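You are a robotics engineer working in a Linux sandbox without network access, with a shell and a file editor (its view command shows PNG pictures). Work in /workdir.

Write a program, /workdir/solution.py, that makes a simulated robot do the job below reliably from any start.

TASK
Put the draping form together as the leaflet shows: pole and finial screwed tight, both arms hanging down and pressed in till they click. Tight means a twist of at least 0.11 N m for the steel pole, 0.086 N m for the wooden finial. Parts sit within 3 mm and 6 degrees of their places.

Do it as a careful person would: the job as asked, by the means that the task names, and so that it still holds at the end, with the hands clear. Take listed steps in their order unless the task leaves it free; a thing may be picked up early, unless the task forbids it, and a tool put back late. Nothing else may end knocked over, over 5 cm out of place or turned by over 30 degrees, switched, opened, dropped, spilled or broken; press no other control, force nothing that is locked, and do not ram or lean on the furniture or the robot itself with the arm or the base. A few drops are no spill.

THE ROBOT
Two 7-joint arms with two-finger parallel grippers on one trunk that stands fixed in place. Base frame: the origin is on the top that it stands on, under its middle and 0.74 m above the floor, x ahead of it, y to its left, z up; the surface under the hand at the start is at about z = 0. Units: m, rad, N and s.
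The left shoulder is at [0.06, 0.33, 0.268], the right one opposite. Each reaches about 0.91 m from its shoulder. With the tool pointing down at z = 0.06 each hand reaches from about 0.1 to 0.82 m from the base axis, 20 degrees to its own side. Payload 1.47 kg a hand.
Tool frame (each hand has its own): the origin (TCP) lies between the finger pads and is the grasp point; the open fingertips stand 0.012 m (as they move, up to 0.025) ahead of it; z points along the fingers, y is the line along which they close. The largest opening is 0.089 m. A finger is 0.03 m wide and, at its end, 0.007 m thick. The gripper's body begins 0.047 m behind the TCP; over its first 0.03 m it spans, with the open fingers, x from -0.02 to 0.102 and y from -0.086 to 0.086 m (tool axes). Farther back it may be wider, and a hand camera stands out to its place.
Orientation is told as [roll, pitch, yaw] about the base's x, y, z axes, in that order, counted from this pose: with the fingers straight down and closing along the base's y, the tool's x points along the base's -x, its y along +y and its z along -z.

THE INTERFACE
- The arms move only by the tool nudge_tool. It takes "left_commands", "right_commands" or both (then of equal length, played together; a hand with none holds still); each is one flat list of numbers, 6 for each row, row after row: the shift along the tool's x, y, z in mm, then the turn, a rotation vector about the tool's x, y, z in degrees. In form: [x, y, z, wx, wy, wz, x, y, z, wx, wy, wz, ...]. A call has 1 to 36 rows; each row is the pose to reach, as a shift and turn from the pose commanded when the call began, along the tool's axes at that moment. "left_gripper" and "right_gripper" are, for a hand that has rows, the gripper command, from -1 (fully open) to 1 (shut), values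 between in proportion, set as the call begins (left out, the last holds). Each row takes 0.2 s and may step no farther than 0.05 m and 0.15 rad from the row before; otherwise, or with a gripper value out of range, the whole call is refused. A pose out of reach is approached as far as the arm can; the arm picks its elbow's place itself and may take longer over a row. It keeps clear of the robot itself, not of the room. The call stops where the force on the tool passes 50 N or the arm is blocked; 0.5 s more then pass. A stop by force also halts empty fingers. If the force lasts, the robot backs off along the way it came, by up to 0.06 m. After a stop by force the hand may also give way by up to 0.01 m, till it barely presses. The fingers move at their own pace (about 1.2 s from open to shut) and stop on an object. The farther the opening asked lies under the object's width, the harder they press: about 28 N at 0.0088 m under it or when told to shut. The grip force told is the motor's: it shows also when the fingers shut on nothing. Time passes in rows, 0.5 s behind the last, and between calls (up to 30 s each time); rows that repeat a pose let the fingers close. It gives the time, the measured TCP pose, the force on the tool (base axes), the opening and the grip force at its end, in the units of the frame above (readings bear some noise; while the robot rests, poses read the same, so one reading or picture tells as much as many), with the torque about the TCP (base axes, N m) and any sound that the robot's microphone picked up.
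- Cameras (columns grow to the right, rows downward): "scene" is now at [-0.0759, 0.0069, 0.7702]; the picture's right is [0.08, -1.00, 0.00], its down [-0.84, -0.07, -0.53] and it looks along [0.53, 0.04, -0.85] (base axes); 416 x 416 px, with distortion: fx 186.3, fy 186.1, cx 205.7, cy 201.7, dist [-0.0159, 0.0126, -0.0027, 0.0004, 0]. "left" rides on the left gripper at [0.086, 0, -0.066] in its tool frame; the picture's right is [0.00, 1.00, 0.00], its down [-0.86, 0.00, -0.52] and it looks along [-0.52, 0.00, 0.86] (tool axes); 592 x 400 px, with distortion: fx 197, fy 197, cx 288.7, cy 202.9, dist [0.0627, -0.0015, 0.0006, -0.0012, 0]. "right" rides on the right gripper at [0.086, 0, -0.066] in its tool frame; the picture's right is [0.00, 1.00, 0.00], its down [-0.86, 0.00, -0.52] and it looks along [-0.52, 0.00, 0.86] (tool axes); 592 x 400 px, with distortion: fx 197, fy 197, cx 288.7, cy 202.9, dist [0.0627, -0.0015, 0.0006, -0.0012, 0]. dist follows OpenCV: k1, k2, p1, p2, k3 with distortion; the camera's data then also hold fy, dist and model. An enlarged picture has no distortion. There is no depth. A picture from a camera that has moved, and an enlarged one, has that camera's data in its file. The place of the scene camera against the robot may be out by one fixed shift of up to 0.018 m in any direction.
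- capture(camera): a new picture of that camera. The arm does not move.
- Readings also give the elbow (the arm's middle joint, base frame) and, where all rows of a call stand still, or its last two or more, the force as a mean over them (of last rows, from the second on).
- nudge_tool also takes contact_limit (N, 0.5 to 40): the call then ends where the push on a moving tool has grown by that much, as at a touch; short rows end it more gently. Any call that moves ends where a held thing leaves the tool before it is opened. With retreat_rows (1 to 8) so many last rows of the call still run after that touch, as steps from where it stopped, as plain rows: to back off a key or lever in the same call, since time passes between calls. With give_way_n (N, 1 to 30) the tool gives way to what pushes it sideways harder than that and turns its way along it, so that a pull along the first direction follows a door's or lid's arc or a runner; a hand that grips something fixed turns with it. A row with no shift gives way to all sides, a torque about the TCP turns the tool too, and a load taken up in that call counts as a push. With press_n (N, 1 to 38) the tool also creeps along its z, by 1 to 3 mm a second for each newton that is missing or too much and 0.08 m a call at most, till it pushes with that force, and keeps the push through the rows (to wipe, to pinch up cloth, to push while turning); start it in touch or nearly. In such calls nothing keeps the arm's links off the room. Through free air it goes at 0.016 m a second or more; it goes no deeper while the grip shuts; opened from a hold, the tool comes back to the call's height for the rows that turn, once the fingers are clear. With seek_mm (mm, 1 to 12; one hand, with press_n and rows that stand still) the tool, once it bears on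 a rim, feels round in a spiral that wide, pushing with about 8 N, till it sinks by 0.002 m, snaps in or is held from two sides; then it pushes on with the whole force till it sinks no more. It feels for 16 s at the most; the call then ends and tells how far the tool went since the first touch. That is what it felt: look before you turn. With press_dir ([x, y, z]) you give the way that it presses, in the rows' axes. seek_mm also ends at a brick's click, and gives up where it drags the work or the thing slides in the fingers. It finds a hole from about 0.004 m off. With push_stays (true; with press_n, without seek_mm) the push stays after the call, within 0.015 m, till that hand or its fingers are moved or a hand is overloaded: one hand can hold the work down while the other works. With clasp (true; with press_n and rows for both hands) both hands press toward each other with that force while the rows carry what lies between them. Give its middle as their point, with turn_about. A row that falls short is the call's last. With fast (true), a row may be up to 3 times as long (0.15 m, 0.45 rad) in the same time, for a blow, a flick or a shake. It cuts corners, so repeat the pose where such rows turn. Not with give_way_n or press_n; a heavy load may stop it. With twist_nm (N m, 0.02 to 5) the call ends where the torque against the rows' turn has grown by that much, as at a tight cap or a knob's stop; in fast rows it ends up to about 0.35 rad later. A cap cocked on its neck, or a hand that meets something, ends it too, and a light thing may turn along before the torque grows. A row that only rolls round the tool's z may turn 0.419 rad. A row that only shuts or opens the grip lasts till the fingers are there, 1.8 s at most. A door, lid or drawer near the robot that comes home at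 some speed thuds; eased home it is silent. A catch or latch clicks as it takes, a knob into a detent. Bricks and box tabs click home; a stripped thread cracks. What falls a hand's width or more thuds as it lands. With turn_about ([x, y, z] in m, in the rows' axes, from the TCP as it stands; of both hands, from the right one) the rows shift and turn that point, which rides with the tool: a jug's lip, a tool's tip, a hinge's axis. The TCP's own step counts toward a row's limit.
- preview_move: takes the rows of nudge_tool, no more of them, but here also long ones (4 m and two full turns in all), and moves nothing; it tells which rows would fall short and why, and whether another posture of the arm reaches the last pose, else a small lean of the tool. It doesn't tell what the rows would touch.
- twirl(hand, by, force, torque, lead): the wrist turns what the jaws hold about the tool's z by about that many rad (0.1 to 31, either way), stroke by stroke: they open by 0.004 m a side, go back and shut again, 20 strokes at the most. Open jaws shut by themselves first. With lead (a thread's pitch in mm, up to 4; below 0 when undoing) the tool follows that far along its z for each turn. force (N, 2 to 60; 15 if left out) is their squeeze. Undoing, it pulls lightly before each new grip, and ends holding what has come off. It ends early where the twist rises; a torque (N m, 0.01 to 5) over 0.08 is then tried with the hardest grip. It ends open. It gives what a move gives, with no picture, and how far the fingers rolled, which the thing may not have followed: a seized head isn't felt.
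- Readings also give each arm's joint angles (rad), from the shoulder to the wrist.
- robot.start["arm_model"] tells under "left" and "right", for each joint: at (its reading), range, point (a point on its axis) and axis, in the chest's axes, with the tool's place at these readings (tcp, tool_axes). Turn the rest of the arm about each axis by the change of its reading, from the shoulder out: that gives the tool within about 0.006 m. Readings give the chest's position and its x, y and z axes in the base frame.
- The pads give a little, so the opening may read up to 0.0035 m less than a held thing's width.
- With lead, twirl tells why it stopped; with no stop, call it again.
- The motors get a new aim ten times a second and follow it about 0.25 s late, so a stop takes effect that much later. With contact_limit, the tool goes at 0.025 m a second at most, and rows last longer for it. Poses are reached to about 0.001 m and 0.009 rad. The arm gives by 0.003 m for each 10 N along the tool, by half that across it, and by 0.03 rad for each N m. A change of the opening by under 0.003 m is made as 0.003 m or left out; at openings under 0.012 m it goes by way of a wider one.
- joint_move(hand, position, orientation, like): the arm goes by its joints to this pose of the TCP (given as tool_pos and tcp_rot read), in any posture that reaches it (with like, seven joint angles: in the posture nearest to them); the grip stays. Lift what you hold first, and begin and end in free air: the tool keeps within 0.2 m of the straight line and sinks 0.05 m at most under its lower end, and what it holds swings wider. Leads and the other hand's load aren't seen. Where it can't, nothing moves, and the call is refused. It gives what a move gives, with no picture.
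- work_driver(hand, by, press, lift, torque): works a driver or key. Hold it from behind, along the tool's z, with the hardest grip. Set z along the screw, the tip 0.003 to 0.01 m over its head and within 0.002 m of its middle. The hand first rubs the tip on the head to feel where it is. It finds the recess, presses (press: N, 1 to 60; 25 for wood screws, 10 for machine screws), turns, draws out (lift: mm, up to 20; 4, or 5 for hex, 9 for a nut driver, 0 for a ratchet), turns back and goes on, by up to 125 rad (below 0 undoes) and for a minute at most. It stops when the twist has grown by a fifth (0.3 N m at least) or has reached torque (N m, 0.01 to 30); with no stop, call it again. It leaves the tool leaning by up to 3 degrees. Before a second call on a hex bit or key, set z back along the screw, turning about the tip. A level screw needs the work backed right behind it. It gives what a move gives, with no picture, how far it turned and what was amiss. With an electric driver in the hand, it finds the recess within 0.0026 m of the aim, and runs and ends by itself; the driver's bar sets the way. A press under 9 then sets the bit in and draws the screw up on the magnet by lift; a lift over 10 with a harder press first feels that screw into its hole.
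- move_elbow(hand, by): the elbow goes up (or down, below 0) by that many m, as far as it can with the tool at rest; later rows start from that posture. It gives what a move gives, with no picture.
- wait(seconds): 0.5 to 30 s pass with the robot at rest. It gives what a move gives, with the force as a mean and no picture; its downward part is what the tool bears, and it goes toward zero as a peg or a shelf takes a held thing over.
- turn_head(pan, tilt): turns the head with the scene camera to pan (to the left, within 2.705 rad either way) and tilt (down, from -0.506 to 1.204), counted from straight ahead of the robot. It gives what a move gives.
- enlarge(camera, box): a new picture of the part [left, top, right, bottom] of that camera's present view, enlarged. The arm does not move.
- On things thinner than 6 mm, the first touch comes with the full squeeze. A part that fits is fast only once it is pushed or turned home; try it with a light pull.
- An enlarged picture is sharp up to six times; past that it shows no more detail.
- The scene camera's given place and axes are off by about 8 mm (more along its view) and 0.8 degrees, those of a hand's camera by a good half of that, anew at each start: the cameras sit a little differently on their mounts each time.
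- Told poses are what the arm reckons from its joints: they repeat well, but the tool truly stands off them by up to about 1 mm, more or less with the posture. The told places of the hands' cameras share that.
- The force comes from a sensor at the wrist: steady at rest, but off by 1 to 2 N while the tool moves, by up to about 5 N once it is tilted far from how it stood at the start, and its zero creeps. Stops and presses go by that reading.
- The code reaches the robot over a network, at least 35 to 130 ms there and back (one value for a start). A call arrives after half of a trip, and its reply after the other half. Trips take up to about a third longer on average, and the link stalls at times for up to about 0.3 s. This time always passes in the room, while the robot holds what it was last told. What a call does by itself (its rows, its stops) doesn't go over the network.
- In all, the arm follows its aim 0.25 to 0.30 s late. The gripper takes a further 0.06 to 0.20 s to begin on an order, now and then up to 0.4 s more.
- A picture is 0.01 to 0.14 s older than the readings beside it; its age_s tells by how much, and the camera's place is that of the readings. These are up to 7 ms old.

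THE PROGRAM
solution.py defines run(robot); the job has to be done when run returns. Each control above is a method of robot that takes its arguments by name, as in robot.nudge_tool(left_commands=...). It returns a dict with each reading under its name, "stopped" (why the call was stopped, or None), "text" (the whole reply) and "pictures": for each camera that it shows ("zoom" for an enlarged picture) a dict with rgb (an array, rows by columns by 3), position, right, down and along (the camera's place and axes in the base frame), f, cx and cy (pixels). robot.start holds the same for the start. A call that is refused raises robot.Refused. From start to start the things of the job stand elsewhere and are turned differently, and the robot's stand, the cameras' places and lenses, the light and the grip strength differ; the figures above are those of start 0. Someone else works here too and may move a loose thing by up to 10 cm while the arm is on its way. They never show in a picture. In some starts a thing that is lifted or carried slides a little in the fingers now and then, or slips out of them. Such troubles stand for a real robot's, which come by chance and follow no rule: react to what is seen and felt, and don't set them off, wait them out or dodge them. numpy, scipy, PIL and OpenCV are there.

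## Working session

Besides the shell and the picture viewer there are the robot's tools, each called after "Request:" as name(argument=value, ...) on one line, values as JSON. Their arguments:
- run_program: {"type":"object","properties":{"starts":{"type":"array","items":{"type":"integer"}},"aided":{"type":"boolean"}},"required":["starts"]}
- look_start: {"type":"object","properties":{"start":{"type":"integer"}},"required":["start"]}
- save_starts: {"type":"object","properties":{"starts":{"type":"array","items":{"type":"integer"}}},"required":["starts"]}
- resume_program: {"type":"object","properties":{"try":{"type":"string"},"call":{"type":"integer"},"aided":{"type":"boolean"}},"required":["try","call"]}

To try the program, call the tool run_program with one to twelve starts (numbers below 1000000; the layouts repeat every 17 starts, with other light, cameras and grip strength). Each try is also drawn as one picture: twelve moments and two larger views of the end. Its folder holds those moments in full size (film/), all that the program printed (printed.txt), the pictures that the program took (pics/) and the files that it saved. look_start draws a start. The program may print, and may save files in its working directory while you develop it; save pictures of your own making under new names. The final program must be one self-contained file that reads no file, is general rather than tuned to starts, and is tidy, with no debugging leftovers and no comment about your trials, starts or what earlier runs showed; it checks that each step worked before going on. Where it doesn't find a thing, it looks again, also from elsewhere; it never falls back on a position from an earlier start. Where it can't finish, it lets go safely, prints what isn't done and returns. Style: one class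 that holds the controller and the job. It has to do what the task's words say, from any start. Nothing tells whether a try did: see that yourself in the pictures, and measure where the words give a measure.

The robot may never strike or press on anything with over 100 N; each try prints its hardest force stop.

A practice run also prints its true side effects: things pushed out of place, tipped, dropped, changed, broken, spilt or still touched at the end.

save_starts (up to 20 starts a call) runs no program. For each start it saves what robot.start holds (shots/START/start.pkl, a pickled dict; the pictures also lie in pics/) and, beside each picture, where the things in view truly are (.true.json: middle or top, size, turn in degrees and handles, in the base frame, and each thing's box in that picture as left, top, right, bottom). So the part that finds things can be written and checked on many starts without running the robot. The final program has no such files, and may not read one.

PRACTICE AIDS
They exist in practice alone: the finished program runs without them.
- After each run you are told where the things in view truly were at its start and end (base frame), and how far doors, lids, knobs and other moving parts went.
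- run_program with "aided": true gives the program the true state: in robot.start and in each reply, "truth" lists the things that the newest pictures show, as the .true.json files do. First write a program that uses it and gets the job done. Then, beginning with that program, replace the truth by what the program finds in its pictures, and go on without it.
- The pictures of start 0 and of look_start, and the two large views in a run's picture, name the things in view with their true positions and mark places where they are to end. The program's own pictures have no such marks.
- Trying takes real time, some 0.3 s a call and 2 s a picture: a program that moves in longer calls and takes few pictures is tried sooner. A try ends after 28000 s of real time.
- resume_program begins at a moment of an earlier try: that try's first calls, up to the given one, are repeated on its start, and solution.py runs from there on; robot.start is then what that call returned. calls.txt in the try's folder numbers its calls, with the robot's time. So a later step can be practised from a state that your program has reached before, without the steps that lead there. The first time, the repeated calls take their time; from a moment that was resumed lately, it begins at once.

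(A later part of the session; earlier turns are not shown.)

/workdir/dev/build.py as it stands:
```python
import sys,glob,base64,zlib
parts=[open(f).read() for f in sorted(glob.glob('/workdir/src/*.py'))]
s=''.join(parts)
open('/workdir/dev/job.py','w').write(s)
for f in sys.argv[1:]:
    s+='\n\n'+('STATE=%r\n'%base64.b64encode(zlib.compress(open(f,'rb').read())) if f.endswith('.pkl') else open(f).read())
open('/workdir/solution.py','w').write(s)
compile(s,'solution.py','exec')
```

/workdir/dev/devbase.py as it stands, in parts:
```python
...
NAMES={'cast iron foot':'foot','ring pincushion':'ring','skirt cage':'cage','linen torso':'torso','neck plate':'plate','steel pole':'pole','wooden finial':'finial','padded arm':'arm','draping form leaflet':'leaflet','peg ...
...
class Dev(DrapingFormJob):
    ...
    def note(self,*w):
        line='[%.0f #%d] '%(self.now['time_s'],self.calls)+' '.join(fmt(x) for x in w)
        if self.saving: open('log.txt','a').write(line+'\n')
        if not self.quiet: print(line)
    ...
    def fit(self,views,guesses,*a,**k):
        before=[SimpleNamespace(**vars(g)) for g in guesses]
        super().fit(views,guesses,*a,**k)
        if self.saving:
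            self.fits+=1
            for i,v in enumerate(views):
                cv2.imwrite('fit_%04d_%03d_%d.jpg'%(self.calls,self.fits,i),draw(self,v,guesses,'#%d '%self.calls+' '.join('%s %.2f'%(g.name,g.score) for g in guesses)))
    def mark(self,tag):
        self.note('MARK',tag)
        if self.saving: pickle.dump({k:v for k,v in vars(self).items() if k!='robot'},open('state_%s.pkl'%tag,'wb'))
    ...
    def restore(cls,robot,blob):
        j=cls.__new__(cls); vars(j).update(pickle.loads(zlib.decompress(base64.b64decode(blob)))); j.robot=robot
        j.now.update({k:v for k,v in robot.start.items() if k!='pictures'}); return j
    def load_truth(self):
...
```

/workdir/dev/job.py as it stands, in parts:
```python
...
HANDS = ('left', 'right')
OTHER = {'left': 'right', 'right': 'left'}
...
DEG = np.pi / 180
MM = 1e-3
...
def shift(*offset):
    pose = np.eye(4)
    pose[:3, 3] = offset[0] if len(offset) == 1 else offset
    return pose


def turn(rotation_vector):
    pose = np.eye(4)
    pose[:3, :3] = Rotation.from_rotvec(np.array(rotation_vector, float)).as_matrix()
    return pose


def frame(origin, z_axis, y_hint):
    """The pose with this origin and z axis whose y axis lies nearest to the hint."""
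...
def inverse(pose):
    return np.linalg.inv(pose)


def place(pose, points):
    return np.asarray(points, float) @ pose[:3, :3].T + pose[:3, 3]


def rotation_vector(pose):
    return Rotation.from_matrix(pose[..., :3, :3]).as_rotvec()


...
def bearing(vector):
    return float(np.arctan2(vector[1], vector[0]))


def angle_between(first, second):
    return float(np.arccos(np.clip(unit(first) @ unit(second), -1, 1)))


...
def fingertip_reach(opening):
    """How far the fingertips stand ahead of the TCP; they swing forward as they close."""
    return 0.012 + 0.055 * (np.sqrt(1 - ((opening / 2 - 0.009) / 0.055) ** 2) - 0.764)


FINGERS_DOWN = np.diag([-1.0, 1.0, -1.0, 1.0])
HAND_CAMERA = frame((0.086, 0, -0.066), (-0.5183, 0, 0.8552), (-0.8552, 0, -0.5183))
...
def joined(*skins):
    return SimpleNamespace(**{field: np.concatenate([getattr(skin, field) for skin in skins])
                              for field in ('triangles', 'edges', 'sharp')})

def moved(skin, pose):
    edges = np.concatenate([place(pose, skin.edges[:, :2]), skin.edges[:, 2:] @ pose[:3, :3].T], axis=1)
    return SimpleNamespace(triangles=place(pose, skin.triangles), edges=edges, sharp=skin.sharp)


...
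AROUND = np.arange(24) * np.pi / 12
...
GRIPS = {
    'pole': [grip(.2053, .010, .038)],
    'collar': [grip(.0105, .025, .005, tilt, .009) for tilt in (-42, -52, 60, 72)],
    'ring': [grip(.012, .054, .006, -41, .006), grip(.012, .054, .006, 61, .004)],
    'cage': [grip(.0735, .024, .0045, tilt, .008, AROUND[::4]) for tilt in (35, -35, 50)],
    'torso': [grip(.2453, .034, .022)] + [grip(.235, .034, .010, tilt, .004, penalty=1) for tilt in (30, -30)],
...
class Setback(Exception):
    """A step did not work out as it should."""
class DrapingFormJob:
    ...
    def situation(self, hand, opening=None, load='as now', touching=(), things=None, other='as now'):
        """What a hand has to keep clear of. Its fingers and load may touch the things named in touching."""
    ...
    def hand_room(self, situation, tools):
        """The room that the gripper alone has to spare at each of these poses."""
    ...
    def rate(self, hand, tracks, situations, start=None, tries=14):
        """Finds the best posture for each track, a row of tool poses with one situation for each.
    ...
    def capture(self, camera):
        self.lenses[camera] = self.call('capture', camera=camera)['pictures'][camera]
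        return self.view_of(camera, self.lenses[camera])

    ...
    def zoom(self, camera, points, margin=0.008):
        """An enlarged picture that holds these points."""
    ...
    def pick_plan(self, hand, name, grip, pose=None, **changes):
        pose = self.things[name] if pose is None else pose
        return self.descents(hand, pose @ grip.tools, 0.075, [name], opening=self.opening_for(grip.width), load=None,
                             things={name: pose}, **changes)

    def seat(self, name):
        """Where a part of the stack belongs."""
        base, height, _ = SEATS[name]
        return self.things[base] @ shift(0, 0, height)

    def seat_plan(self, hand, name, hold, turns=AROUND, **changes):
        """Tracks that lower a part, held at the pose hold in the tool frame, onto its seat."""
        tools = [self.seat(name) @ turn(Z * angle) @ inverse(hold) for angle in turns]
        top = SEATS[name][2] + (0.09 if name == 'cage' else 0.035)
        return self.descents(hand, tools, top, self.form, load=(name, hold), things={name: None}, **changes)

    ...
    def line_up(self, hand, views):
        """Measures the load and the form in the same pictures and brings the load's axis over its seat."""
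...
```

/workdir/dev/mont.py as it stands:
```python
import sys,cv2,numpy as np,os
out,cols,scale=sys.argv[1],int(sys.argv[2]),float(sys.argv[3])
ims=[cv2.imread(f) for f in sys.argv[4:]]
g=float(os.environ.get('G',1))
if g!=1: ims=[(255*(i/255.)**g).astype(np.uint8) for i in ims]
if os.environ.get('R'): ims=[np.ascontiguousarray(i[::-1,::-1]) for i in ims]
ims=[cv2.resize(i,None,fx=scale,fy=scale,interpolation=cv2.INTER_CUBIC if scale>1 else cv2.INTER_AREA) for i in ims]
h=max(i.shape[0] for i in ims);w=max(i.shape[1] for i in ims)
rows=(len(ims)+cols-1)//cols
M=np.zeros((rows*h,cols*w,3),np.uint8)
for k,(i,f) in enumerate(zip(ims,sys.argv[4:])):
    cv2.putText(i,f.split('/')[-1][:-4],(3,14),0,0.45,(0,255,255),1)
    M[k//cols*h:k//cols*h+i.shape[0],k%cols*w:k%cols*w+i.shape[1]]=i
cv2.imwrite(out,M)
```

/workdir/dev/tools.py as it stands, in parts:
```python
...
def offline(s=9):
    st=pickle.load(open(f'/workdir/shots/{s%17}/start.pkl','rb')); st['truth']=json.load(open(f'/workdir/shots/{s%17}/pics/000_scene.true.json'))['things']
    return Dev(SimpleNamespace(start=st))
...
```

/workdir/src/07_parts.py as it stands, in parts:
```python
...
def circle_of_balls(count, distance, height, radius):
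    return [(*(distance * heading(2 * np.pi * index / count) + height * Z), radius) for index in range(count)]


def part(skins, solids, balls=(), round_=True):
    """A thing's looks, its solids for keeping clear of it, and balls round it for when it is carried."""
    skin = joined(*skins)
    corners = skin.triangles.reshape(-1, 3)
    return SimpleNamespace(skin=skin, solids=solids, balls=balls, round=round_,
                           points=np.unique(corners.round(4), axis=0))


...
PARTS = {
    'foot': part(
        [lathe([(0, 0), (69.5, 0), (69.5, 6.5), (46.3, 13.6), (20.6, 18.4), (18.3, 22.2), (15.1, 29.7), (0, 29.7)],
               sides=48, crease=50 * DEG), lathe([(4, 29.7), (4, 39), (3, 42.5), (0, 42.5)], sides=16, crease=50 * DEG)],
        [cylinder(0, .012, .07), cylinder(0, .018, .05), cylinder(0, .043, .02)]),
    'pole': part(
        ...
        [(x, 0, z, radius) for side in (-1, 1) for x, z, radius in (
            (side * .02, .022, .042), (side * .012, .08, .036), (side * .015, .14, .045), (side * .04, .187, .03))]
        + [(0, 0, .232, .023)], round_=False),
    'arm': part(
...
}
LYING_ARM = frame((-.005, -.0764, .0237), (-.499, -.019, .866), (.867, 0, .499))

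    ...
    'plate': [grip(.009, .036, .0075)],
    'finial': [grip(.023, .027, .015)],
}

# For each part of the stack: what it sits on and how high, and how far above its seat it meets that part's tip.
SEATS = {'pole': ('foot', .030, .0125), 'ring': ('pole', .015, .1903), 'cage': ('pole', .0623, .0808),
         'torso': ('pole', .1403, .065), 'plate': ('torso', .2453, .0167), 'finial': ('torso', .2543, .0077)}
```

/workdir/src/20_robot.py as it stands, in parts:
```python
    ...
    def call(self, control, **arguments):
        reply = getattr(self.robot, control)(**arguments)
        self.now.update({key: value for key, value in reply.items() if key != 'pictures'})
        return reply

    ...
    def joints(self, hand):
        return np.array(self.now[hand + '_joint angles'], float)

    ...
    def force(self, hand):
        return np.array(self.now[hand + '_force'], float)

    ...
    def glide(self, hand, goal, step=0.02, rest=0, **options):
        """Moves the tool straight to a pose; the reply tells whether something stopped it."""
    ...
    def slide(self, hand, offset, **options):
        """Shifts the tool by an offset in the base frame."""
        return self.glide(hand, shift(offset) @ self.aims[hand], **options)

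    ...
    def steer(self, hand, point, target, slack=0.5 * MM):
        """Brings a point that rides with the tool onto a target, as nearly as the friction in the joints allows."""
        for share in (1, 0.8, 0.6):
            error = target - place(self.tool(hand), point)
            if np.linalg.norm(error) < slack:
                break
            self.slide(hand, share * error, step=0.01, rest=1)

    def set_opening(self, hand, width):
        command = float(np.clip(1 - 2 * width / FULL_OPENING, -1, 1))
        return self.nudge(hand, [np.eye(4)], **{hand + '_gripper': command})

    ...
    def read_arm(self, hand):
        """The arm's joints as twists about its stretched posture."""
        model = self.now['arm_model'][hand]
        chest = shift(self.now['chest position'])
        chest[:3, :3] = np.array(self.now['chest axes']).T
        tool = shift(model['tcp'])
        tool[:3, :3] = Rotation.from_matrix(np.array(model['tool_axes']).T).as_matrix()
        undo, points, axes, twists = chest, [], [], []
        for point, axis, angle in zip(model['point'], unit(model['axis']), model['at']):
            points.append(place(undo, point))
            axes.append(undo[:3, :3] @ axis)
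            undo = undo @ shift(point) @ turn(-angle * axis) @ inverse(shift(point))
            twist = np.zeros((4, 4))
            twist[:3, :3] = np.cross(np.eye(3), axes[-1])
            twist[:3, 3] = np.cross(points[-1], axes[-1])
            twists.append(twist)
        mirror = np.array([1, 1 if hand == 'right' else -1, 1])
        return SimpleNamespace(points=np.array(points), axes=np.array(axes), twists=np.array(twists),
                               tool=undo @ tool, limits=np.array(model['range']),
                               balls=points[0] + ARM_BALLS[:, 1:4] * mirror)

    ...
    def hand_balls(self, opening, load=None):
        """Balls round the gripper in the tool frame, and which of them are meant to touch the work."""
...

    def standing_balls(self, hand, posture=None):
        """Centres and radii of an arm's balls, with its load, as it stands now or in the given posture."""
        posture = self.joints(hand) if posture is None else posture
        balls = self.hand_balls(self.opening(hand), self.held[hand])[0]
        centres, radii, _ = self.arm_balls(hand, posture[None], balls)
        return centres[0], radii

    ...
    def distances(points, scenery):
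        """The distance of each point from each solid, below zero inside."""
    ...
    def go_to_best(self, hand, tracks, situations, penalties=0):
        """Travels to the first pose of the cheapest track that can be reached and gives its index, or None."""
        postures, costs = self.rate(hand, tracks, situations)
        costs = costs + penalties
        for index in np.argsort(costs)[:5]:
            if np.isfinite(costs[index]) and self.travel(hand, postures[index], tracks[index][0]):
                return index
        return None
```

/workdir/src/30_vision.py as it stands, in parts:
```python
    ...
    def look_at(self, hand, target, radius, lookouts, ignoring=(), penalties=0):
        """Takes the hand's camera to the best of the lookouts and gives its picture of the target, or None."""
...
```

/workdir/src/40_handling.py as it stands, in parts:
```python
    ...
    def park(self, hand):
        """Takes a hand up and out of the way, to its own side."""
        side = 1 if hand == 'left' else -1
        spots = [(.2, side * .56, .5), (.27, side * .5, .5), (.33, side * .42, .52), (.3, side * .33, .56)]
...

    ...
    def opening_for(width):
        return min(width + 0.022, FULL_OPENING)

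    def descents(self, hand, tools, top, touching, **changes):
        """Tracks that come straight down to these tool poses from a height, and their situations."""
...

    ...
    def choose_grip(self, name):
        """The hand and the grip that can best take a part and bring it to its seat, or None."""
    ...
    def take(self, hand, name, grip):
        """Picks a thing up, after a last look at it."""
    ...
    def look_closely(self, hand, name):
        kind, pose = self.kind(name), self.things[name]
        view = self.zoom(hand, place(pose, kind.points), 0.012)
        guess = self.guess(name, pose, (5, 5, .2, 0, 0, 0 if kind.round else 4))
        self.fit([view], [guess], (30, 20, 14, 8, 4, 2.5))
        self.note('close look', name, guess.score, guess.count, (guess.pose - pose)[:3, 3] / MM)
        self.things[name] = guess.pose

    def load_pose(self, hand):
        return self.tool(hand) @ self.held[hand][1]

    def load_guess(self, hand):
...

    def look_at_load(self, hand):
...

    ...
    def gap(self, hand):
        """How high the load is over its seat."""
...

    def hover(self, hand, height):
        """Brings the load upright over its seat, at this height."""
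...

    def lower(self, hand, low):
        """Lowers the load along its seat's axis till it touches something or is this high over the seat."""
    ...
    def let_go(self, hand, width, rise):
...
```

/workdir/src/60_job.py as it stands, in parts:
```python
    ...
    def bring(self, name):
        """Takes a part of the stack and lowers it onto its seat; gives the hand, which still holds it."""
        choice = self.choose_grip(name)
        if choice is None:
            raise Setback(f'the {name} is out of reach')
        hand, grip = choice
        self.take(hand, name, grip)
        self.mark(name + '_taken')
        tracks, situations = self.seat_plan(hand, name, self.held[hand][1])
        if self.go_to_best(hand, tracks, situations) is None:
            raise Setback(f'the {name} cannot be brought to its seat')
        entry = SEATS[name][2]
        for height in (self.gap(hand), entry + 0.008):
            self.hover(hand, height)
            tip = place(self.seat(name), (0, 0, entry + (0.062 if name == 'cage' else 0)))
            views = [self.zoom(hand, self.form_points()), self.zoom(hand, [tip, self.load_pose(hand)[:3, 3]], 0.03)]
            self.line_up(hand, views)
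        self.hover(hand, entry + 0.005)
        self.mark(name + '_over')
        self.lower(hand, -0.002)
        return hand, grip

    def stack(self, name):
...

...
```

Request:
resume_program(try="013_start9", call=91)

```text
start 9: the program crashed; ended at 313 s after 84 calls; force stops 0; side effects: none; picture: runs/014_start9/film.png
truly, at the start (base frame, m): cast iron foot middle [0.316, -0.084, 0.022], turned -147.0 degrees; ring pincushion middle [0.362, 0.118, 0.012], turned -50.0 degrees; skirt cage middle [0.248, 0.269, 0.039], turned -77.0 degrees; linen torso middle [0.549, -0.103, 0.131], turned -72.0 degrees; neck plate middle [0.441, 0.003, 0.005], turned 30.0 degrees; steel pole middle [0.136, 0.173, 0.119], turned -47.0 degrees; wooden finial middle [0.287, 0.069, 0.015], turned 72.0 degrees; padded arm middle [0.458, -0.34, 0.016], turned 128.0 degrees; padded arm middle [0.389, -0.255, 0.016], turned 124.0 degrees; draping form leaflet middle [0.514, 0.303, 0.133], turned -69.0 degrees; peg block middle [0.157, 0.151, 0.015], turned -47.0 degrees
truly, at the end (base frame, m): cast iron foot middle [0.317, -0.084, 0.022], turned -149.0 degrees; ring pincushion middle [0.317, -0.084, 0.058], turned -117.0 degrees; skirt cage middle [0.316, -0.085, 0.132], turned -102.0 degrees; linen torso middle [0.549, -0.103, 0.131], turned -72.0 degrees; neck plate middle [0.441, 0.003, 0.005], turned 30.0 degrees; steel pole middle [0.317, -0.084, 0.133], turned -88.0 degrees; wooden finial middle [0.287, 0.069, 0.015], turned 72.0 degrees; padded arm middle [0.458, -0.34, 0.016], turned 128.0 degrees; padded arm middle [0.389, -0.255, 0.016], turned 124.0 degrees; peg block middle [0.157, 0.151, 0.015], turned -46.0 degrees
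 ring left 4.162
[236 #117]   option ring right 2.998
[236 #117]   option ring right inf
[240 #121] close look ring 0.7917 312 [-0.0737 -0.8573 -0.118]
[242 #123] close look ring 0.8171 338 [-0.2239 -0.0954 -0.0618]
[247 #126] closed ring 0.0536 23.5 [-0.1 -0.3 0] [-0.2918 0.6018 -0.4154]
[249 #127] lifted ring 0.0536 [-0.1 -0.3 -0.5]
[249 #128] load ring 0.6605 342 [0.2313 -0.0787 0.3496] [0.09 1.34 -0.05]
[249 #128] MARK ring_taken
[253 #133] line up ring 0.8442 279 [-0.4815 0.6312 0.3121] 0.8918 168 [-0.3916 0.4478 0.0372]
[256 #137] line up ring 0.7879 339 [0.0139 -0.2305 0.3168] 0.8893 211 [-0.2743 -0.3367 0.0429]
[260 #141] MARK ring_over
[274 #146] lowered ring 0.9955 [-0.5 -0.6 0.7] [0.04 0.03 0.03] [0.7128 -0.1108]
[278 #148] MARK ring
[278 #148]   option cage left 4.123
[278 #148]   option cage left 2.835
[278 #148]   option cage left 3.117
[278 #148]   option cage right 2.059
[278 #148]   option cage right 1.813
[278 #148]   option cage right 1.774
[283 #152] close look cage 0.7159 569 [1.22 -1.36 -0.01]
[285 #154] close look cage 0.689 569 [0.0656 0.1368 -0.0417]
[289 #157] closed cage 0.0237 24.3 [-0.5 -0.6 -0.2] [0.3565 -0.1321 0.2512]
[292 #158] lifted cage 0.0237 [-0.40 -0.40 -1.20]
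[292 #159] load cage 0.8924 544 [-1.15 -0.12 1.00] [-0.1114 -0.1677 0.2012]
[292 #159] MARK cage_taken
[296 #164] line up cage 0.8425 648 [1.03 -0.18 0.43] 0.7913 182 [1.43 -1.18 -0.02]
[301 #169] line up cage 0.778 783 [-0.55 -0.43 -1.12] 0.8527 281 [-0.2359 0.0934 0.0228]
[303 #170] MARK cage_over
[310 #173] lowered cage 0.2879 [-0.1 -0.7 0.4] [-0.01 -0.04 -0.06] [0.0511 0.0744]
[313 #175] MARK cage
[313 #175]   option torso left inf
[313 #175]   option torso left inf
[313 #175]   option torso left inf
[313 #175]   option torso right inf
[313 #175]   option torso right inf
[313 #175]   option torso right inf
Traceback (most recent call last):
  File "solution.py", line 1187, in run
    for n in ('ring','cage','torso','plate'): j.stack(n); j.mark(n)
                                              ~~~~~~~^^^
  File "solution.py", line 1073, in stack
    hand, grip = self.bring(name)
                 ~~~~~~~~~~^^^^^^
  File "solution.py", line 1054, in bring
    raise Setback(f'the {name} is out of reach')
<run_path>.Setback: the torso is out of reach
```

```bash
cd /workdir; grep -E 'collar|form' runs/014_start9/log.txt | head -5; cat > dev/t5.py <<'E'
exec(open('/workdir/dev/tools.py').read())
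def stacked(s,upto):
    j=offline(s); j.quiet=True
    T={}
    for c in ['scene','left','right']:
        for t in json.load(open(f'/workdir/shots/{s}/pics/000_{c}.true.json'))['things']: T[(t['name'],tuple(t['centre']))]=t
    j.now['truth']=list(T.values()); j.load_truth()
    for n in ['pole','ring','cage','torso','plate','finial'][:upto]: j.things[n]=j.seat(n); j.form.append(n)
    return j
E
cat > dev/t6.py <<'E'
exec(open('/workdir/dev/t5.py').read())
j=stacked(9,3)
for h in HANDS:
  for g in GRIPS['torso']:
    tr,S=j.pick_plan(h,'torso',g,other=None)
    print(h,'pick',np.round([j.hand_room(s,tr[:,i]).max() for i,s in enumerate(S)],3),j.rate(h,tr,S)[1].min(),end=' ')
    tr,S=j.seat_plan(h,'torso',inverse(g.tools[0]),opening=g.width,other=None)
    print('seat',np.round([j.hand_room(s,tr[:,i]).max() for i,s in enumerate(S)],3),j.rate(h,tr,S)[1].min())
for s in range(17):
    j=stacked(s,0); f=j.things['foot'][:3,3]; out=[]
    for h in HANDS:
        for z in (.45,.5,.55):
            tr=[[shift(f+z*Z)@turn(Z*a)@FINGERS_DOWN] for a in AROUND]
            out.append('%.1f'%j.rate(h,tr,[j.situation(h,other=None)])[1].min())
    print(s,f[:2],out)
E
python3 dev/t6.py
```

```text
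[210 #93] form 0.8812 344 [0.4376 0.2168 0.034]
[215 #98] form 0.818 294 [0.2014 -0.2709 0.0347]
[234 #115] collar 32 [0 0 -0.014 0.0017 -0.0096 0.098 0.1478 0.1503 0.1863 0.1947 0.2013 0.1769 0.2476 0.2911] [0 -0.1 0.1]
left pick [0.028 0.045 0.018] inf seat [-0.004  0.206  0.18   0.156] inf
left pick [0.027 0.046 0.019] 0.7993495789669416 seat [-0.004  0.206  0.18   0.156] inf
left pick [0.027 0.046 0.019] 0.6830557456068631 seat [-0.004  0.206  0.18   0.156] inf
right pick [0.028 0.045 0.018] 0.6852160976048771 seat [-0.004  0.206  0.18   0.156] inf
right pick [0.027 0.046 0.019] 0.5994362655590695 seat [-0.004  0.206  0.18   0.156] inf
right pick [0.027 0.046 0.019] 0.44164883724271375 seat [-0.004  0.206  0.18   0.156] inf
0 [ 0.277 -0.034] ['0.4', '0.5', '2.2', '0.2', '0.3', '0.4']
1 [0.283 0.123] ['0.3', '0.4', '0.5', '0.7', '3.1', 'inf']
2 [ 0.392 -0.026] ['0.4', '2.1', 'inf', '0.3', '0.9', 'inf']
3 [ 0.259 -0.057] ['0.3', '0.4', '2.8', '0.3', '0.4', '0.5']
4 [0.308 0.157] ['0.4', '0.4', '0.4', '2.4', 'inf', 'inf']
5 [ 0.252 -0.086] ['0.4', '1.0', 'inf', '0.4', '0.4', '0.5']
6 [0.176 0.084] ['0.5', '0.5', '0.6', '0.2', '0.2', '2.3']
7 [0.35  0.102] ['0.4', '0.4', '0.9', '1.2', 'inf', 'inf']
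8 [0.219 0.166] ['0.4', '0.4', '0.4', '1.4', 'inf', 'inf']
9 [ 0.316 -0.084] ['0.4', '2.1', 'inf', '0.3', '0.4', '0.4']
10 [ 0.188 -0.13 ] ['0.4', '1.7', 'inf', '0.4', '0.4', '0.4']
11 [ 0.348 -0.016] ['0.4', '0.9', 'inf', '0.3', '0.4', '2.3']
12 [0.168 0.111] ['0.5', '0.5', '0.5', '2.0', '2.4', 'inf']
13 [0.204 0.064] ['0.5', '0.5', '0.6', '0.6', '0.7', '2.4']
14 [ 0.355 -0.089] ['1.0', 'inf', 'inf', '0.4', '0.5', '1.1']
15 [ 0.364 -0.08 ] ['1.1', 'inf', 'inf', '0.3', '0.3', '1.2']
16 [0.171 0.086] ['0.5', '0.5', '0.6', '2.0', '2.6', '3.1']
```

```bash
cd /workdir; python3 - <<'E'
s=open('src/07_parts.py').read()
s=s.replace('''(side * .02, .022, .042), (side * .012, .08, .036),''','''(side * .02, .04, .042), (side * .012, .09, .033),''')
s=s.replace('''        + [(0, 0, .232, .023)], round_=False),''','''        + [(0, 0, .232, .023)] + [(1.7 * x, y, z, r) for x, y, z, r in circle_of_balls(8, .024, .014, .018)], round_=False),''')
open('src/07_parts.py','w').write(s)
s=open('src/60_job.py').read()
s=s.replace('''            self.line_up(hand, views)
        self.hover''','''            self.line_up(hand, views)
        if name == 'torso':
            self.line_up(hand, self.side_views(OTHER[hand], tip, 0.06))
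        self.hover''')
open('src/60_job.py','w').write(s)
s=open('src/30_vision.py').read()
s+='''    def side_views(self, hand, target, radius):
        """Two nearly level pictures of a target, taken about a quarter turn apart."""
        lookouts = self.lookouts(target, (.19, .24), (2 * DEG, 12 * DEG), AROUND)
        views, penalties = [], np.zeros(len(lookouts))
        for _ in range(2):
            view = self.look_at(hand, target, radius, lookouts, self.form, penalties)
            if view is not None:
                views.append(view)
                penalties = 12 * ((lookouts @ HAND_CAMERA)[:, :3, 2] @ view.told[:3, 2]) ** 2
        return views

'''
open('src/30_vision.py','w').write(s)
E
cat > dev/e6.py <<'E'
def run(robot):
    j=Dev.restore(robot,STATE)
    for n in ('torso','plate'): j.stack(n); j.mark(n)
E
python3 dev/build.py dev/devbase.py runs/014_start9/state_cage.pkl dev/e6.py
```

```text
(no output)
```

Request:
resume_program(try="014_start9", call=175)

```text
start 9: the program ran to its end; ended at 407 s after 76 calls; force stops 0; side effects: none; picture: runs/015_start9/film.png
truly, at the start (base frame, m): cast iron foot middle [0.316, -0.084, 0.022], turned -147.0 degrees; ring pincushion middle [0.362, 0.118, 0.012], turned -50.0 degrees; skirt cage middle [0.248, 0.269, 0.039], turned -77.0 degrees; linen torso middle [0.549, -0.103, 0.131], turned -72.0 degrees; neck plate middle [0.441, 0.003, 0.005], turned 30.0 degrees; steel pole middle [0.136, 0.173, 0.119], turned -47.0 degrees; wooden finial middle [0.287, 0.069, 0.015], turned 72.0 degrees; padded arm middle [0.458, -0.34, 0.016], turned 128.0 degrees; padded arm middle [0.389, -0.255, 0.016], turned 124.0 degrees; draping form leaflet middle [0.514, 0.303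, 0.133], turned -69.0 degrees; peg block middle [0.157, 0.151, 0.015], turned -47.0 degrees
truly, at the end (base frame, m): cast iron foot middle [0.317, -0.084, 0.022], turned -149.0 degrees; ring pincushion middle [0.317, -0.084, 0.058], turned -117.0 degrees; skirt cage middle [0.317, -0.084, 0.131], turned -102.0 degrees; linen torso middle [0.315, -0.086, 0.302], turned -57.0 degrees; neck plate middle [0.418, 0.072, 0.005], turned 30.0 degrees; steel pole middle [0.317, -0.084, 0.133], turned -88.0 degrees; wooden finial middle [0.287, 0.069, 0.015], turned 72.0 degrees; padded arm middle [0.458, -0.34, 0.016], turned 128.0 degrees; padded arm middle [0.389, -0.255, 0.016], turned 124.0 degrees
[313 #175]   option torso left inf
[313 #175]   option torso left 3.145
[313 #175]   option torso left 3.525
[313 #175]   option torso right 1.619
[313 #175]   option torso right 2.359
[313 #175]   option torso right 1.663
[318 #179] close look torso 0.675 351 [0.6252 -0.3151 -0.0084]
[319 #181] close look torso 0.7106 307 [-0.0387 -0.4092 -0.0192]
[324 #184] closed torso 0.0374 24.3 [-0.1 0.5 0.3] [-0.0906 0.0725 0.2675]
[326 #185] lifted torso 0.0374 [0.10 -0.10 -3.00]
[326 #186] load torso 0.8165 250 [0.2822 -0.2275 0.793] [-0.0041 0.259 -0.1457]
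[326 #186] MARK torso_taken
[334 #194] line up torso 0.658 551 [1.07 -0.05 -0.57] 0.6686 653 [-0.4864 0.2782 0.0448]
[339 #200] line up torso 0.6322 533 [-0.346 -0.2645 0.3884] 0.6734 633 [0.0102 -0.2046 0.0462]
[352 #208] line up torso 0.8796 274 [0.0479 -0.2094 0.3746] 0.7652 213 [-0.2171 0.2061 0.0695]
[356 #212] MARK torso_over
[362 #214] lowered torso -0.3047 [0.20 -0.10 -2.20] [0.03 0.01 0.01] [0.6634 -0.4408]
[364 #216] MARK torso
[364 #216]   option plate left 4.236
[364 #216]   option plate right 3.551
[378 #224] close look plate 0.6031 335 [1.46 -0.97 0.07]
[379 #226] close look plate 0.007582 326 [1.19 -0.24 0.00]
[383 #229] closed plate 0 19.1 [0.2 -0.1 -0.1] [0.2451 0.0102 -0.0903]
[386 #230] lifted plate 0 [0.1 -0.4 -0.2]
[386 #231] load plate 0.0117 61 [-0.1457 -0.0023 -0.1092] [0.0013 -0.0044 -0.001]
[386 #231] MARK plate_taken
[388 #232] strayed None [2.72 -1.23 -0.71 1.65 -0.52 1.69 -1.73] [2.06 -0.67 -0.87 1.67 0.18 1.57 -2.31]
[394 #239] line up plate 0.1899 64 [0.5391 0.0018 0.3568] 0.6052 722 [-0.0844 0.039 -0.2185]
[398 #244] line up plate 0.122 86 [0.1618 0.1129 0.0536] 0.6492 643 [0.2025 -0.0193 -0.1865]
[402 #248] MARK plate_over
[404 #249] lowered plate 15.58 [0.3 -0.4 0.8] [0.06 0.04 0.03] [-0.6245 -0.015]
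[407 #251] MARK plate
```

```bash
cd /workdir/runs/015_start9; python3 - <<'E'
import re,ast,numpy as np
t=open('replies.txt').read()
for m in re.finditer(r"#(\d+) joint_move (\{.*?\})\n(.*?)(?=\n#|\Z)",t,re.S):
    a=ast.literal_eval(m[2]); q=ast.literal_eval(re.search(a['hand']+r'_joint angles: (.*)',m[3])[1])
    print(m[1],a['hand'][0],np.round(a['like'],2),np.round(np.abs(np.array(q)-a['like']).max(),2),np.round(a['position'],2))
E
cd /workdir; python3 dev/mont.py dev/b.png 3 1 runs/015_start9/fit_0208* runs/015_start9/fit_0200*_0.jpg runs/015_start9/fit_0224* runs/014_start9/fit_0137*_1.jpg runs/014_start9/fit_0169*_1.jpg
```

```text
177 r [ 0.47  0.21 -0.04  1.51  0.01  1.42 -2.24] 0.01 [ 0.55 -0.1   0.32]
187 r [ 0.53 -0.11  0.05  1.45 -0.05  1.65 -2.3 ] 0.02 [ 0.44 -0.09  0.49]
188 r [ 0.5  -0.22  0.21  1.4   0.04  1.95 -2.21] 0.08 [ 0.32 -0.09  0.52]
201 l [ 0.83  0.17 -0.47  1.78  0.8   1.63  1.  ] 0.03 [0.41 0.   0.3 ]
204 l [ 0.77 -0.41 -0.41  2.73  1.45  0.58  1.31] 0.05 [0.41 0.1  0.2 ]
205 l [ 1.24 -0.5  -0.04  2.83  1.93  0.19  1.69] 0.04 [ 0.22 -0.02  0.19]
206 l [ 1.44 -0.47  0.11  2.45  2.33 -0.69  1.29] 0.03 [0.23 0.   0.3 ]
217 l [ 1.21 -0.27  0.13  2.7   1.76 -0.68  0.86] 0.03 [0.34 0.07 0.23]
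218 l [ 0.63 -0.47 -0.19  2.19  0.71  0.68  0.95] 0.03 [0.48 0.07 0.47]
219 l [ 0.05 -0.68 -0.51  1.68 -0.35  2.05  1.04] 0.05 [0.2  0.56 0.5 ]
221 r [ 1.59 -0.79 -0.66  1.76 -0.63  1.68 -1.93] 0.05 [ 0.43 -0.23  0.5 ]
222 r [ 2.68 -1.31 -1.52  1.96 -1.31  1.51 -1.64] 0.04 [0.44 0.   0.1 ]
232 r [ 2.72 -1.23 -0.71  1.65 -0.52  1.69 -1.73] 0.7 [ 0.24 -0.    0.54]
233 r [ 2.44 -0.73 -0.83  1.48 -0.62  2.11 -1.79] 0.07 [ 0.32 -0.09  0.49]
```

View /workdir/dev/b.png

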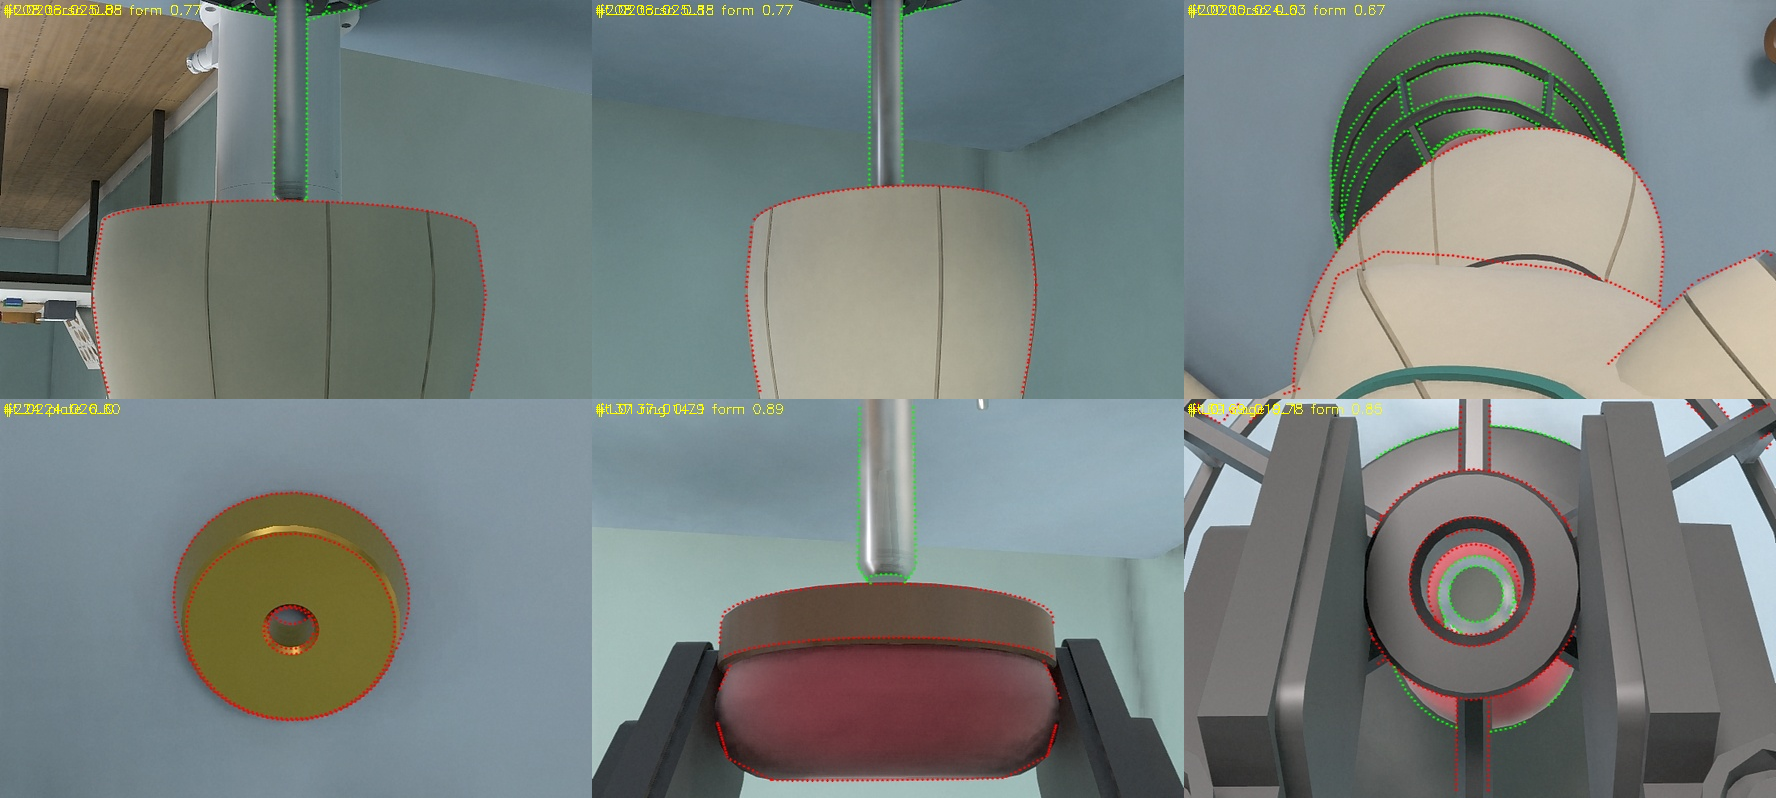

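```bash
cd /workdir; python3 - <<'E'
s=open('src/20_robot.py').read()
s=s.replace('''        return SimpleNamespace(points=np.array(points), axes=np.array(axes), twists=np.array(twists),
                               tool=undo @ tool, limits=np.array(model['range']),''','''        limits = np.array(model['range'])
        limits[1, 0] = max(limits[1, 0], -1.3)
        return SimpleNamespace(points=np.array(points), axes=np.array(axes), twists=np.array(twists),
                               tool=undo @ tool, limits=limits,''')
s=s.replace('''    def standing_balls(self, hand, posture=None):
        """Centres and radii of an arm's balls, with its load, as it stands now or in the given posture."""
        posture = self.joints(hand) if posture is None else posture
        balls = self.hand_balls(self.opening(hand), self.held[hand])[0]
''','''    def standing_balls(self, hand, posture=None, balls=None):
        """Centres and radii of an arm's balls, with its load, as it stands now or in the given posture."""
        posture = self.joints(hand) if posture is None else posture
        balls = self.hand_balls(self.opening(hand), self.held[hand])[0] if balls is None else balls
''')
s=s.replace('''        costs = costs + penalties
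        for index in np.argsort(costs)[:5]:
''','''        costs = costs + penalties
        self.note('  best', hand, len(costs), np.isfinite(costs).sum(), costs.min(), postures[costs.argmin()])
        for index in np.argsort(costs)[:5]:
''')
open('src/20_robot.py','w').write(s)

s=open('src/07_parts.py').read()
s=s.replace("""    'finial': [grip(.023, .027, .015)],
""","""    'finial': [grip(.023, .027, .015)],
    'waist': [grip(.092, .054, .010, tilt, turns=(0, np.pi)) for tilt in (-50, -65, -80, -95, 100, 115)],
    'neck': [grip(.241, .037, .010, tilt) for tilt in (-45, -65, -85, 50, 70, 90)],
    'shoulder': [grip(-.005, .026, .008, side * tilt, -.005 * np.cos(tilt * DEG), [np.pi * (side < 0)],
                      at=frame((0, 0, -.0129), X, Y)) for tilt in (45, 65, 90) for side in (1, -1)],
""")
s=s.replace("""    corners = skin.triangles.reshape(-1, 3)
    return SimpleNamespace(skin=skin, solids=solids, balls=balls, round=round_,
                           points=np.unique(corners.round(4), axis=0))
""","""    points = np.unique(skin.triangles.reshape(-1, 3).round(4), axis=0)
    return SimpleNamespace(skin=skin, solids=solids, balls=balls, round=round_, points=points,
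                           middle=(points.min(axis=0) + points.max(axis=0)) / 2)
""")
s=s.replace("LYING_ARM =","FINIAL_TILTS = 0, 80 * DEG, 133 * DEG\nLYING_ARM =")
open('src/07_parts.py','w').write(s)

s=open('src/40_handling.py').read()
s=s.replace('''        guess = self.guess(name, pose, (5, 5, .2, 0, 0, 0 if kind.round else 4))
''','''        spread = {'finial': (5, 5, .5, 3, 3, 8), 'arm': (5, 5, .3, 0, 0, 4)}.get(name.split()[0], (5, 5, .2, 0, 0, 0 if kind.round else 4))
        guess = self.guess(name, pose, spread, pivot=shift(place(pose, kind.middle)))
''')
s=s.replace('''        self.things[name] = guess.pose

''','''        if guess.score < 0.3:
            raise Setback(f'the {name} is not where it was')
        self.things[name] = guess.pose

''')
s+='''    def resting(self, name, pose, spot):
        """The thing turned as in this pose, lying on the table with its middle over a spot."""
        kind = self.kind(name)
        return shift(*(spot[:2] - place(pose, kind.middle)[:2]), -place(pose, kind.points)[:, 2].min()) @ pose

    def free_spots(self, name, count=8):
        """Places on the table with much room round them, the nearer to the thing the better."""
        spots = np.array([(x, y, 0.02) for x in np.arange(.18, .62, .03) for y in np.arange(-.42, .43, .03)])
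        scenery = self.scenery({name: None})
        tall = self.distances(spots + 0.12 * Z, scenery)[:, scenery.names != 'table'].min(axis=1)
        low = self.distances(spots, scenery)[:, scenery.names != 'table'].min(axis=1)
        bases = np.min([np.linalg.norm((spots - arm.points[0])[:, :2], axis=1) for arm in self.arms.values()], axis=0)
        reach = np.linalg.norm(self.kind(name).points - self.kind(name).middle, axis=1).max()
        merit = (np.minimum(low - reach, 0.08) + np.minimum(tall, 0.16) + np.minimum(bases, 0.3)
                 - 0.1 * np.linalg.norm(spots - self.things[name][:3, 3], axis=1))
        merit[low < reach + 0.025] = -np.inf
        chosen = []
        while len(chosen) < count and np.isfinite(merit.max()):
            chosen.append(spots[merit.argmax()])
            merit[np.linalg.norm(spots - chosen[-1], axis=1) < 0.09] = -np.inf
        return chosen

    @staticmethod
    def above_table(tool, width):
        """Whether the corners of the pads stay off the table."""
        corners = [(x, y * (width / 2 + 0.007), fingertip_reach(width)) for x in (-.015, .015) for y in (-1, 1)]
        return place(tool, corners)[:, 2].min() > 1.4 * MM

    def relocate(self, name, grips, attitude):
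        """Sets a thing down on a free spot, turned like the attitude or about the vertical from it.

        Tells whether any of the grips allowed that."""
        poses = np.array([self.resting(name, turn(Z * angle) @ attitude, spot)
                          for spot in self.free_spots(name) for angle in AROUND[::2]])
        grips = [grip for grip in grips if len(poses) and self.above_table(poses[0] @ grip.tools[0], grip.width)
                 and self.above_table(self.things[name] @ grip.tools[0], grip.width)]
        options = [(self.rate(hand, *self.pick_plan(hand, name, grip, other=None))[1].min(), hand, grip)
                   for hand in HANDS for grip in grips]
        best, choice = np.inf, None
        for cost, hand, grip in sorted(options, key=lambda option: option[0])[:8]:
            if cost + 1 < best:
                cost += self.rate(hand, *self.descents(
                    hand, poses @ grip.tools[0], 0.06, [], opening=self.opening_for(grip.width), other=None,
                    load=(name, inverse(grip.tools[0])), things={name: None}), tries=6)[1].min()
                self.note('  relocate option', hand, cost)
                if cost < best:
                    best, choice = cost, (hand, grip)
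        if choice is None:
            return False
        hand, grip = choice
        self.take(hand, name, grip)
        hold = self.held[hand][1]
        if self.kind(name).round:
            poses = np.array([frame(pose[:3, 3], pose[:3, 2], pose[:3, :3] @ grip.tools[0][:3, 1]) for pose in poses])
            hold = frame(hold[:3, 3], hold[:3, 2], Y)
        tracks, situations = self.descents(hand, poses @ inverse(hold), 0.06, [], opening=self.opening_for(grip.width))
        index = self.go_to_best(hand, tracks, situations)
        if index is None:
            raise Setback(f'no place was found for the {name}')
        self.glide(hand, shift(0, 0, 0.015) @ tracks[index][-1], rest=1)
        self.look_at_load(hand)
        self.slide(hand, -Z * (place(self.load_pose(hand), self.kind(name).points)[:, 2].min() + 0.3 * MM),
                   step=0.003, rest=1, contact_limit=4)
        self.note('set down', name, place(self.load_pose(hand), self.kind(name).points)[:, 2].min() / MM, self.force(hand), self.load_pose(hand)[:3, 2])
        self.let_go(hand, grip.width, 0.06)
        self.look_closely(hand, name)
        return True

'''
open('src/40_handling.py','w').write(s)

s=open('src/60_job.py').read()
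s=s.replace('''        if name == 'torso':
            self.line_up(hand, self.side_views(OTHER[hand], tip, 0.06))
''','')
s+='''
    def stand_finial_up(self):
        """Tips the lying finial upright on the table, in as many regrasps as that takes."""
        for _ in range(6):
            pose = self.things['finial']
            tilt = angle_between(pose[:3, 2], Z)
            self.note('finial tilt', tilt / DEG)
            if tilt < 0.3:
                return
            level = shift(place(pose, (0, 0, .023))) @ turn(Z * bearing(pose[:3, 2]))
            for goal in (FINIAL_TILTS[int(tilt > 1.8)], tilt):
                change = (tilt - goal) / DEG
                grips = [grip(0, .027, .006, side * lean, aside, [np.pi * (side < 0)], at=inverse(pose) @ level)
                         for lean in change / 2 + np.arange(-18, 19, 6) + 1e-3 for side in (1, -1)
                         for aside in [np.clip((abs(lean) - abs(lean - change) * (goal > 0)) / 50, -1, 1) * 0.006]]
                if self.relocate('finial', grips, turn(-level[:3, 1] * change * DEG) @ pose):
                    break
            else:
                break
        raise Setback('the finial could not be stood up')

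    def hold_plan(self, hand, grips, torso=None, **changes):
        """Tracks that bring the open fingers straight on to the torso, and their situations."""
        tools = np.concatenate([(self.things['torso'] if torso is None else torso) @ grip.tools for grip in grips])
        opening = self.opening_for(grips[0].width)
        close = self.situation(hand, opening, None, self.form, **changes)
        return (np.array([[tool @ shift(0, 0, -back) for back in (0.075, 0.035, 0)] for tool in tools]),
                [self.situation(hand, opening, None, **changes), close, close])

    def upper_guess(self, spread):
        names = self.form[self.form.index('torso'):]
        torso = self.things['torso']
        skin = joined(*[moved(self.kind(name).skin, inverse(torso) @ self.things[name]) for name in names])
        return self.guess('top', torso, spread, skin=skin, pivot=shift(place(torso, (0, 0, 0.15))))

    def move_upper(self, torso):
        change = torso @ inverse(self.things['torso'])
        self.things.update({name: change @ self.things[name] for name in self.form[self.form.index('torso'):]})

    def hold_torso(self, hand, grips, penalties=0, **changes):
        self.set_opening(hand, self.opening_for(grips[0].width))
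        tracks, situations = self.hold_plan(hand, grips, **changes)
        index = self.go_to_best(hand, tracks, situations, penalties)
        if index is None:
            raise Setback('the torso cannot be held')
        grasp = inverse(self.things['torso']) @ tracks[index][-1]
        self.glide(hand, tracks[index][0], rest=1)
        upper = self.upper_guess((2, 2, .5, .5, .5, 3))
        self.fit([self.zoom(hand, place(self.things['torso'], PARTS['torso'].points))], [upper])
        self.note('upper', upper.score, upper.count, (upper.pose - self.things['torso'])[:3, 3] / MM, rotation_vector(upper.pose @ inverse(self.things['torso'])) / DEG)
        self.move_upper(upper.pose)
        goal = self.things['torso'] @ grasp
        self.glide(hand, goal @ shift(0, 0, -0.03))
        reply = self.glide(hand, goal, step=0.005, rest=1, contact_limit=4)
        self.steer(hand, (0, 0, 0), goal[:3, 3])
        before = self.force(hand)
        self.set_opening(hand, 0)
        self.note('holding', index, reply['stopped'], self.opening(hand), self.force(hand) - before)

    def release_torso(self, hand):
        self.set_opening(hand, self.opening_for(self.opening(hand)))
        self.glide(hand, self.aims[hand] @ shift(0, 0, -0.075))

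    def swept_balls(self, hand, drop):
        """The balls of an arm whose hand spins about its axis, this far below where it is."""
        balls = self.hand_balls(0.036)[0]
        balls = np.vstack([np.c_[place(shift(0, 0, drop) @ turn(Z * angle), balls[:, :3]), balls[:, 3]] for angle in AROUND[::2]])
        return self.standing_balls(hand, balls=balls)

    def screw_finial(self):
        self.stand_finial_up()
        self.mark('finial_up')
        hand, grip = self.choose_grip('finial')
        self.take(hand, 'finial', grip)
        self.go_to_best(hand, *self.seat_plan(hand, 'finial', self.held[hand][1]))
        self.hold_torso(OTHER[hand], GRIPS['waist'], other=self.swept_balls(hand, self.gap(hand)))
        for height in (0.025, 0.014):
            self.hover(hand, height)
            load, upper = self.load_guess(hand), self.upper_guess((2, 2, .5, .3, .3, 3))
            self.fit([self.zoom(hand, place(self.seat('finial'), [(0, 0, -.06), (0, 0, .06)]), 0.02)], [load, upper])
            self.note('line up', load.score, upper.score, (upper.pose - self.things['torso'])[:3, 3] / MM, (load.pose - self.held[hand][1])[:3, 3] / MM, load.pose[:3, 2])
            self.move_upper(upper.pose)
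            self.held[hand] = 'finial', load.pose
        self.hover(hand, 0.012)
        self.lower(hand, -0.002)
        self.mark('finial_on')
        for _ in range(2):
            reply = self.call('twirl', hand=hand, by=31, force=60, torque=0.07, lead=1.0)
            self.note('twirl', reply['stopped'], reply['fingers rolled'], self.tool(hand)[:3, 3] / MM)
            if reply['stopped']:
                break
        self.mark('finial_twirled')
'''
open('src/60_job.py','w').write(s)
E
cat >> dev/devbase.py <<'E'
    def from_truth(self,name):
        self.capture('scene')
        t=[t for t in self.now['truth'] if NAMES[t['name']]==name][0]
        self.things[name]=shift(t['centre'][0],t['centre'][1],0)@turn(Z*t['yaw']*DEG)
        if name=='finial':
            c=np.array(t['centre']); h='left' if c[1]>self.things['foot'][1,3] else 'right'; self.park(OTHER[h])
            vs=[self.look_at(h,c,.035,self.lookouts(c,[.2],[60*DEG,75*DEG],AROUND),[name])]; G=[]; s=self.saving; self.saving=False
            for a in AROUND[::2]:
                T=self.resting(name,turn(Z*a)@turn(Y*t['tilt']*DEG),c); G.append(self.guess(name,T,(4,4,.5,3,3,15),pivot=shift(c))); self.fit(vs,G[-1:],(30,20,14,8,4,2.5))
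            self.saving=s; g=max(G,key=lambda g:g.score); self.note('finial',g.score,g.pose[:3,2]); self.things[name]=g.pose
E
cat > dev/e6.py <<'E'
def run(robot):
    j=Dev.restore(robot,STATE)
    for h in HANDS: j.arms[h].limits[1,0]=-1.3
    for k in range(2):
        try: j.stack('plate'); break
        except Setback as e:
            j.note(e)
            for h in HANDS: j.slide(h,.05*Z); j.park(h)
            j.from_truth('plate')
    j.mark('plate')
    j.from_truth('finial'); j.mark('finial_seen')
    j.screw_finial()
E
python3 dev/build.py dev/devbase.py runs/015_start9/state_torso.pkl dev/e6.py
```

```text
(no output)
```

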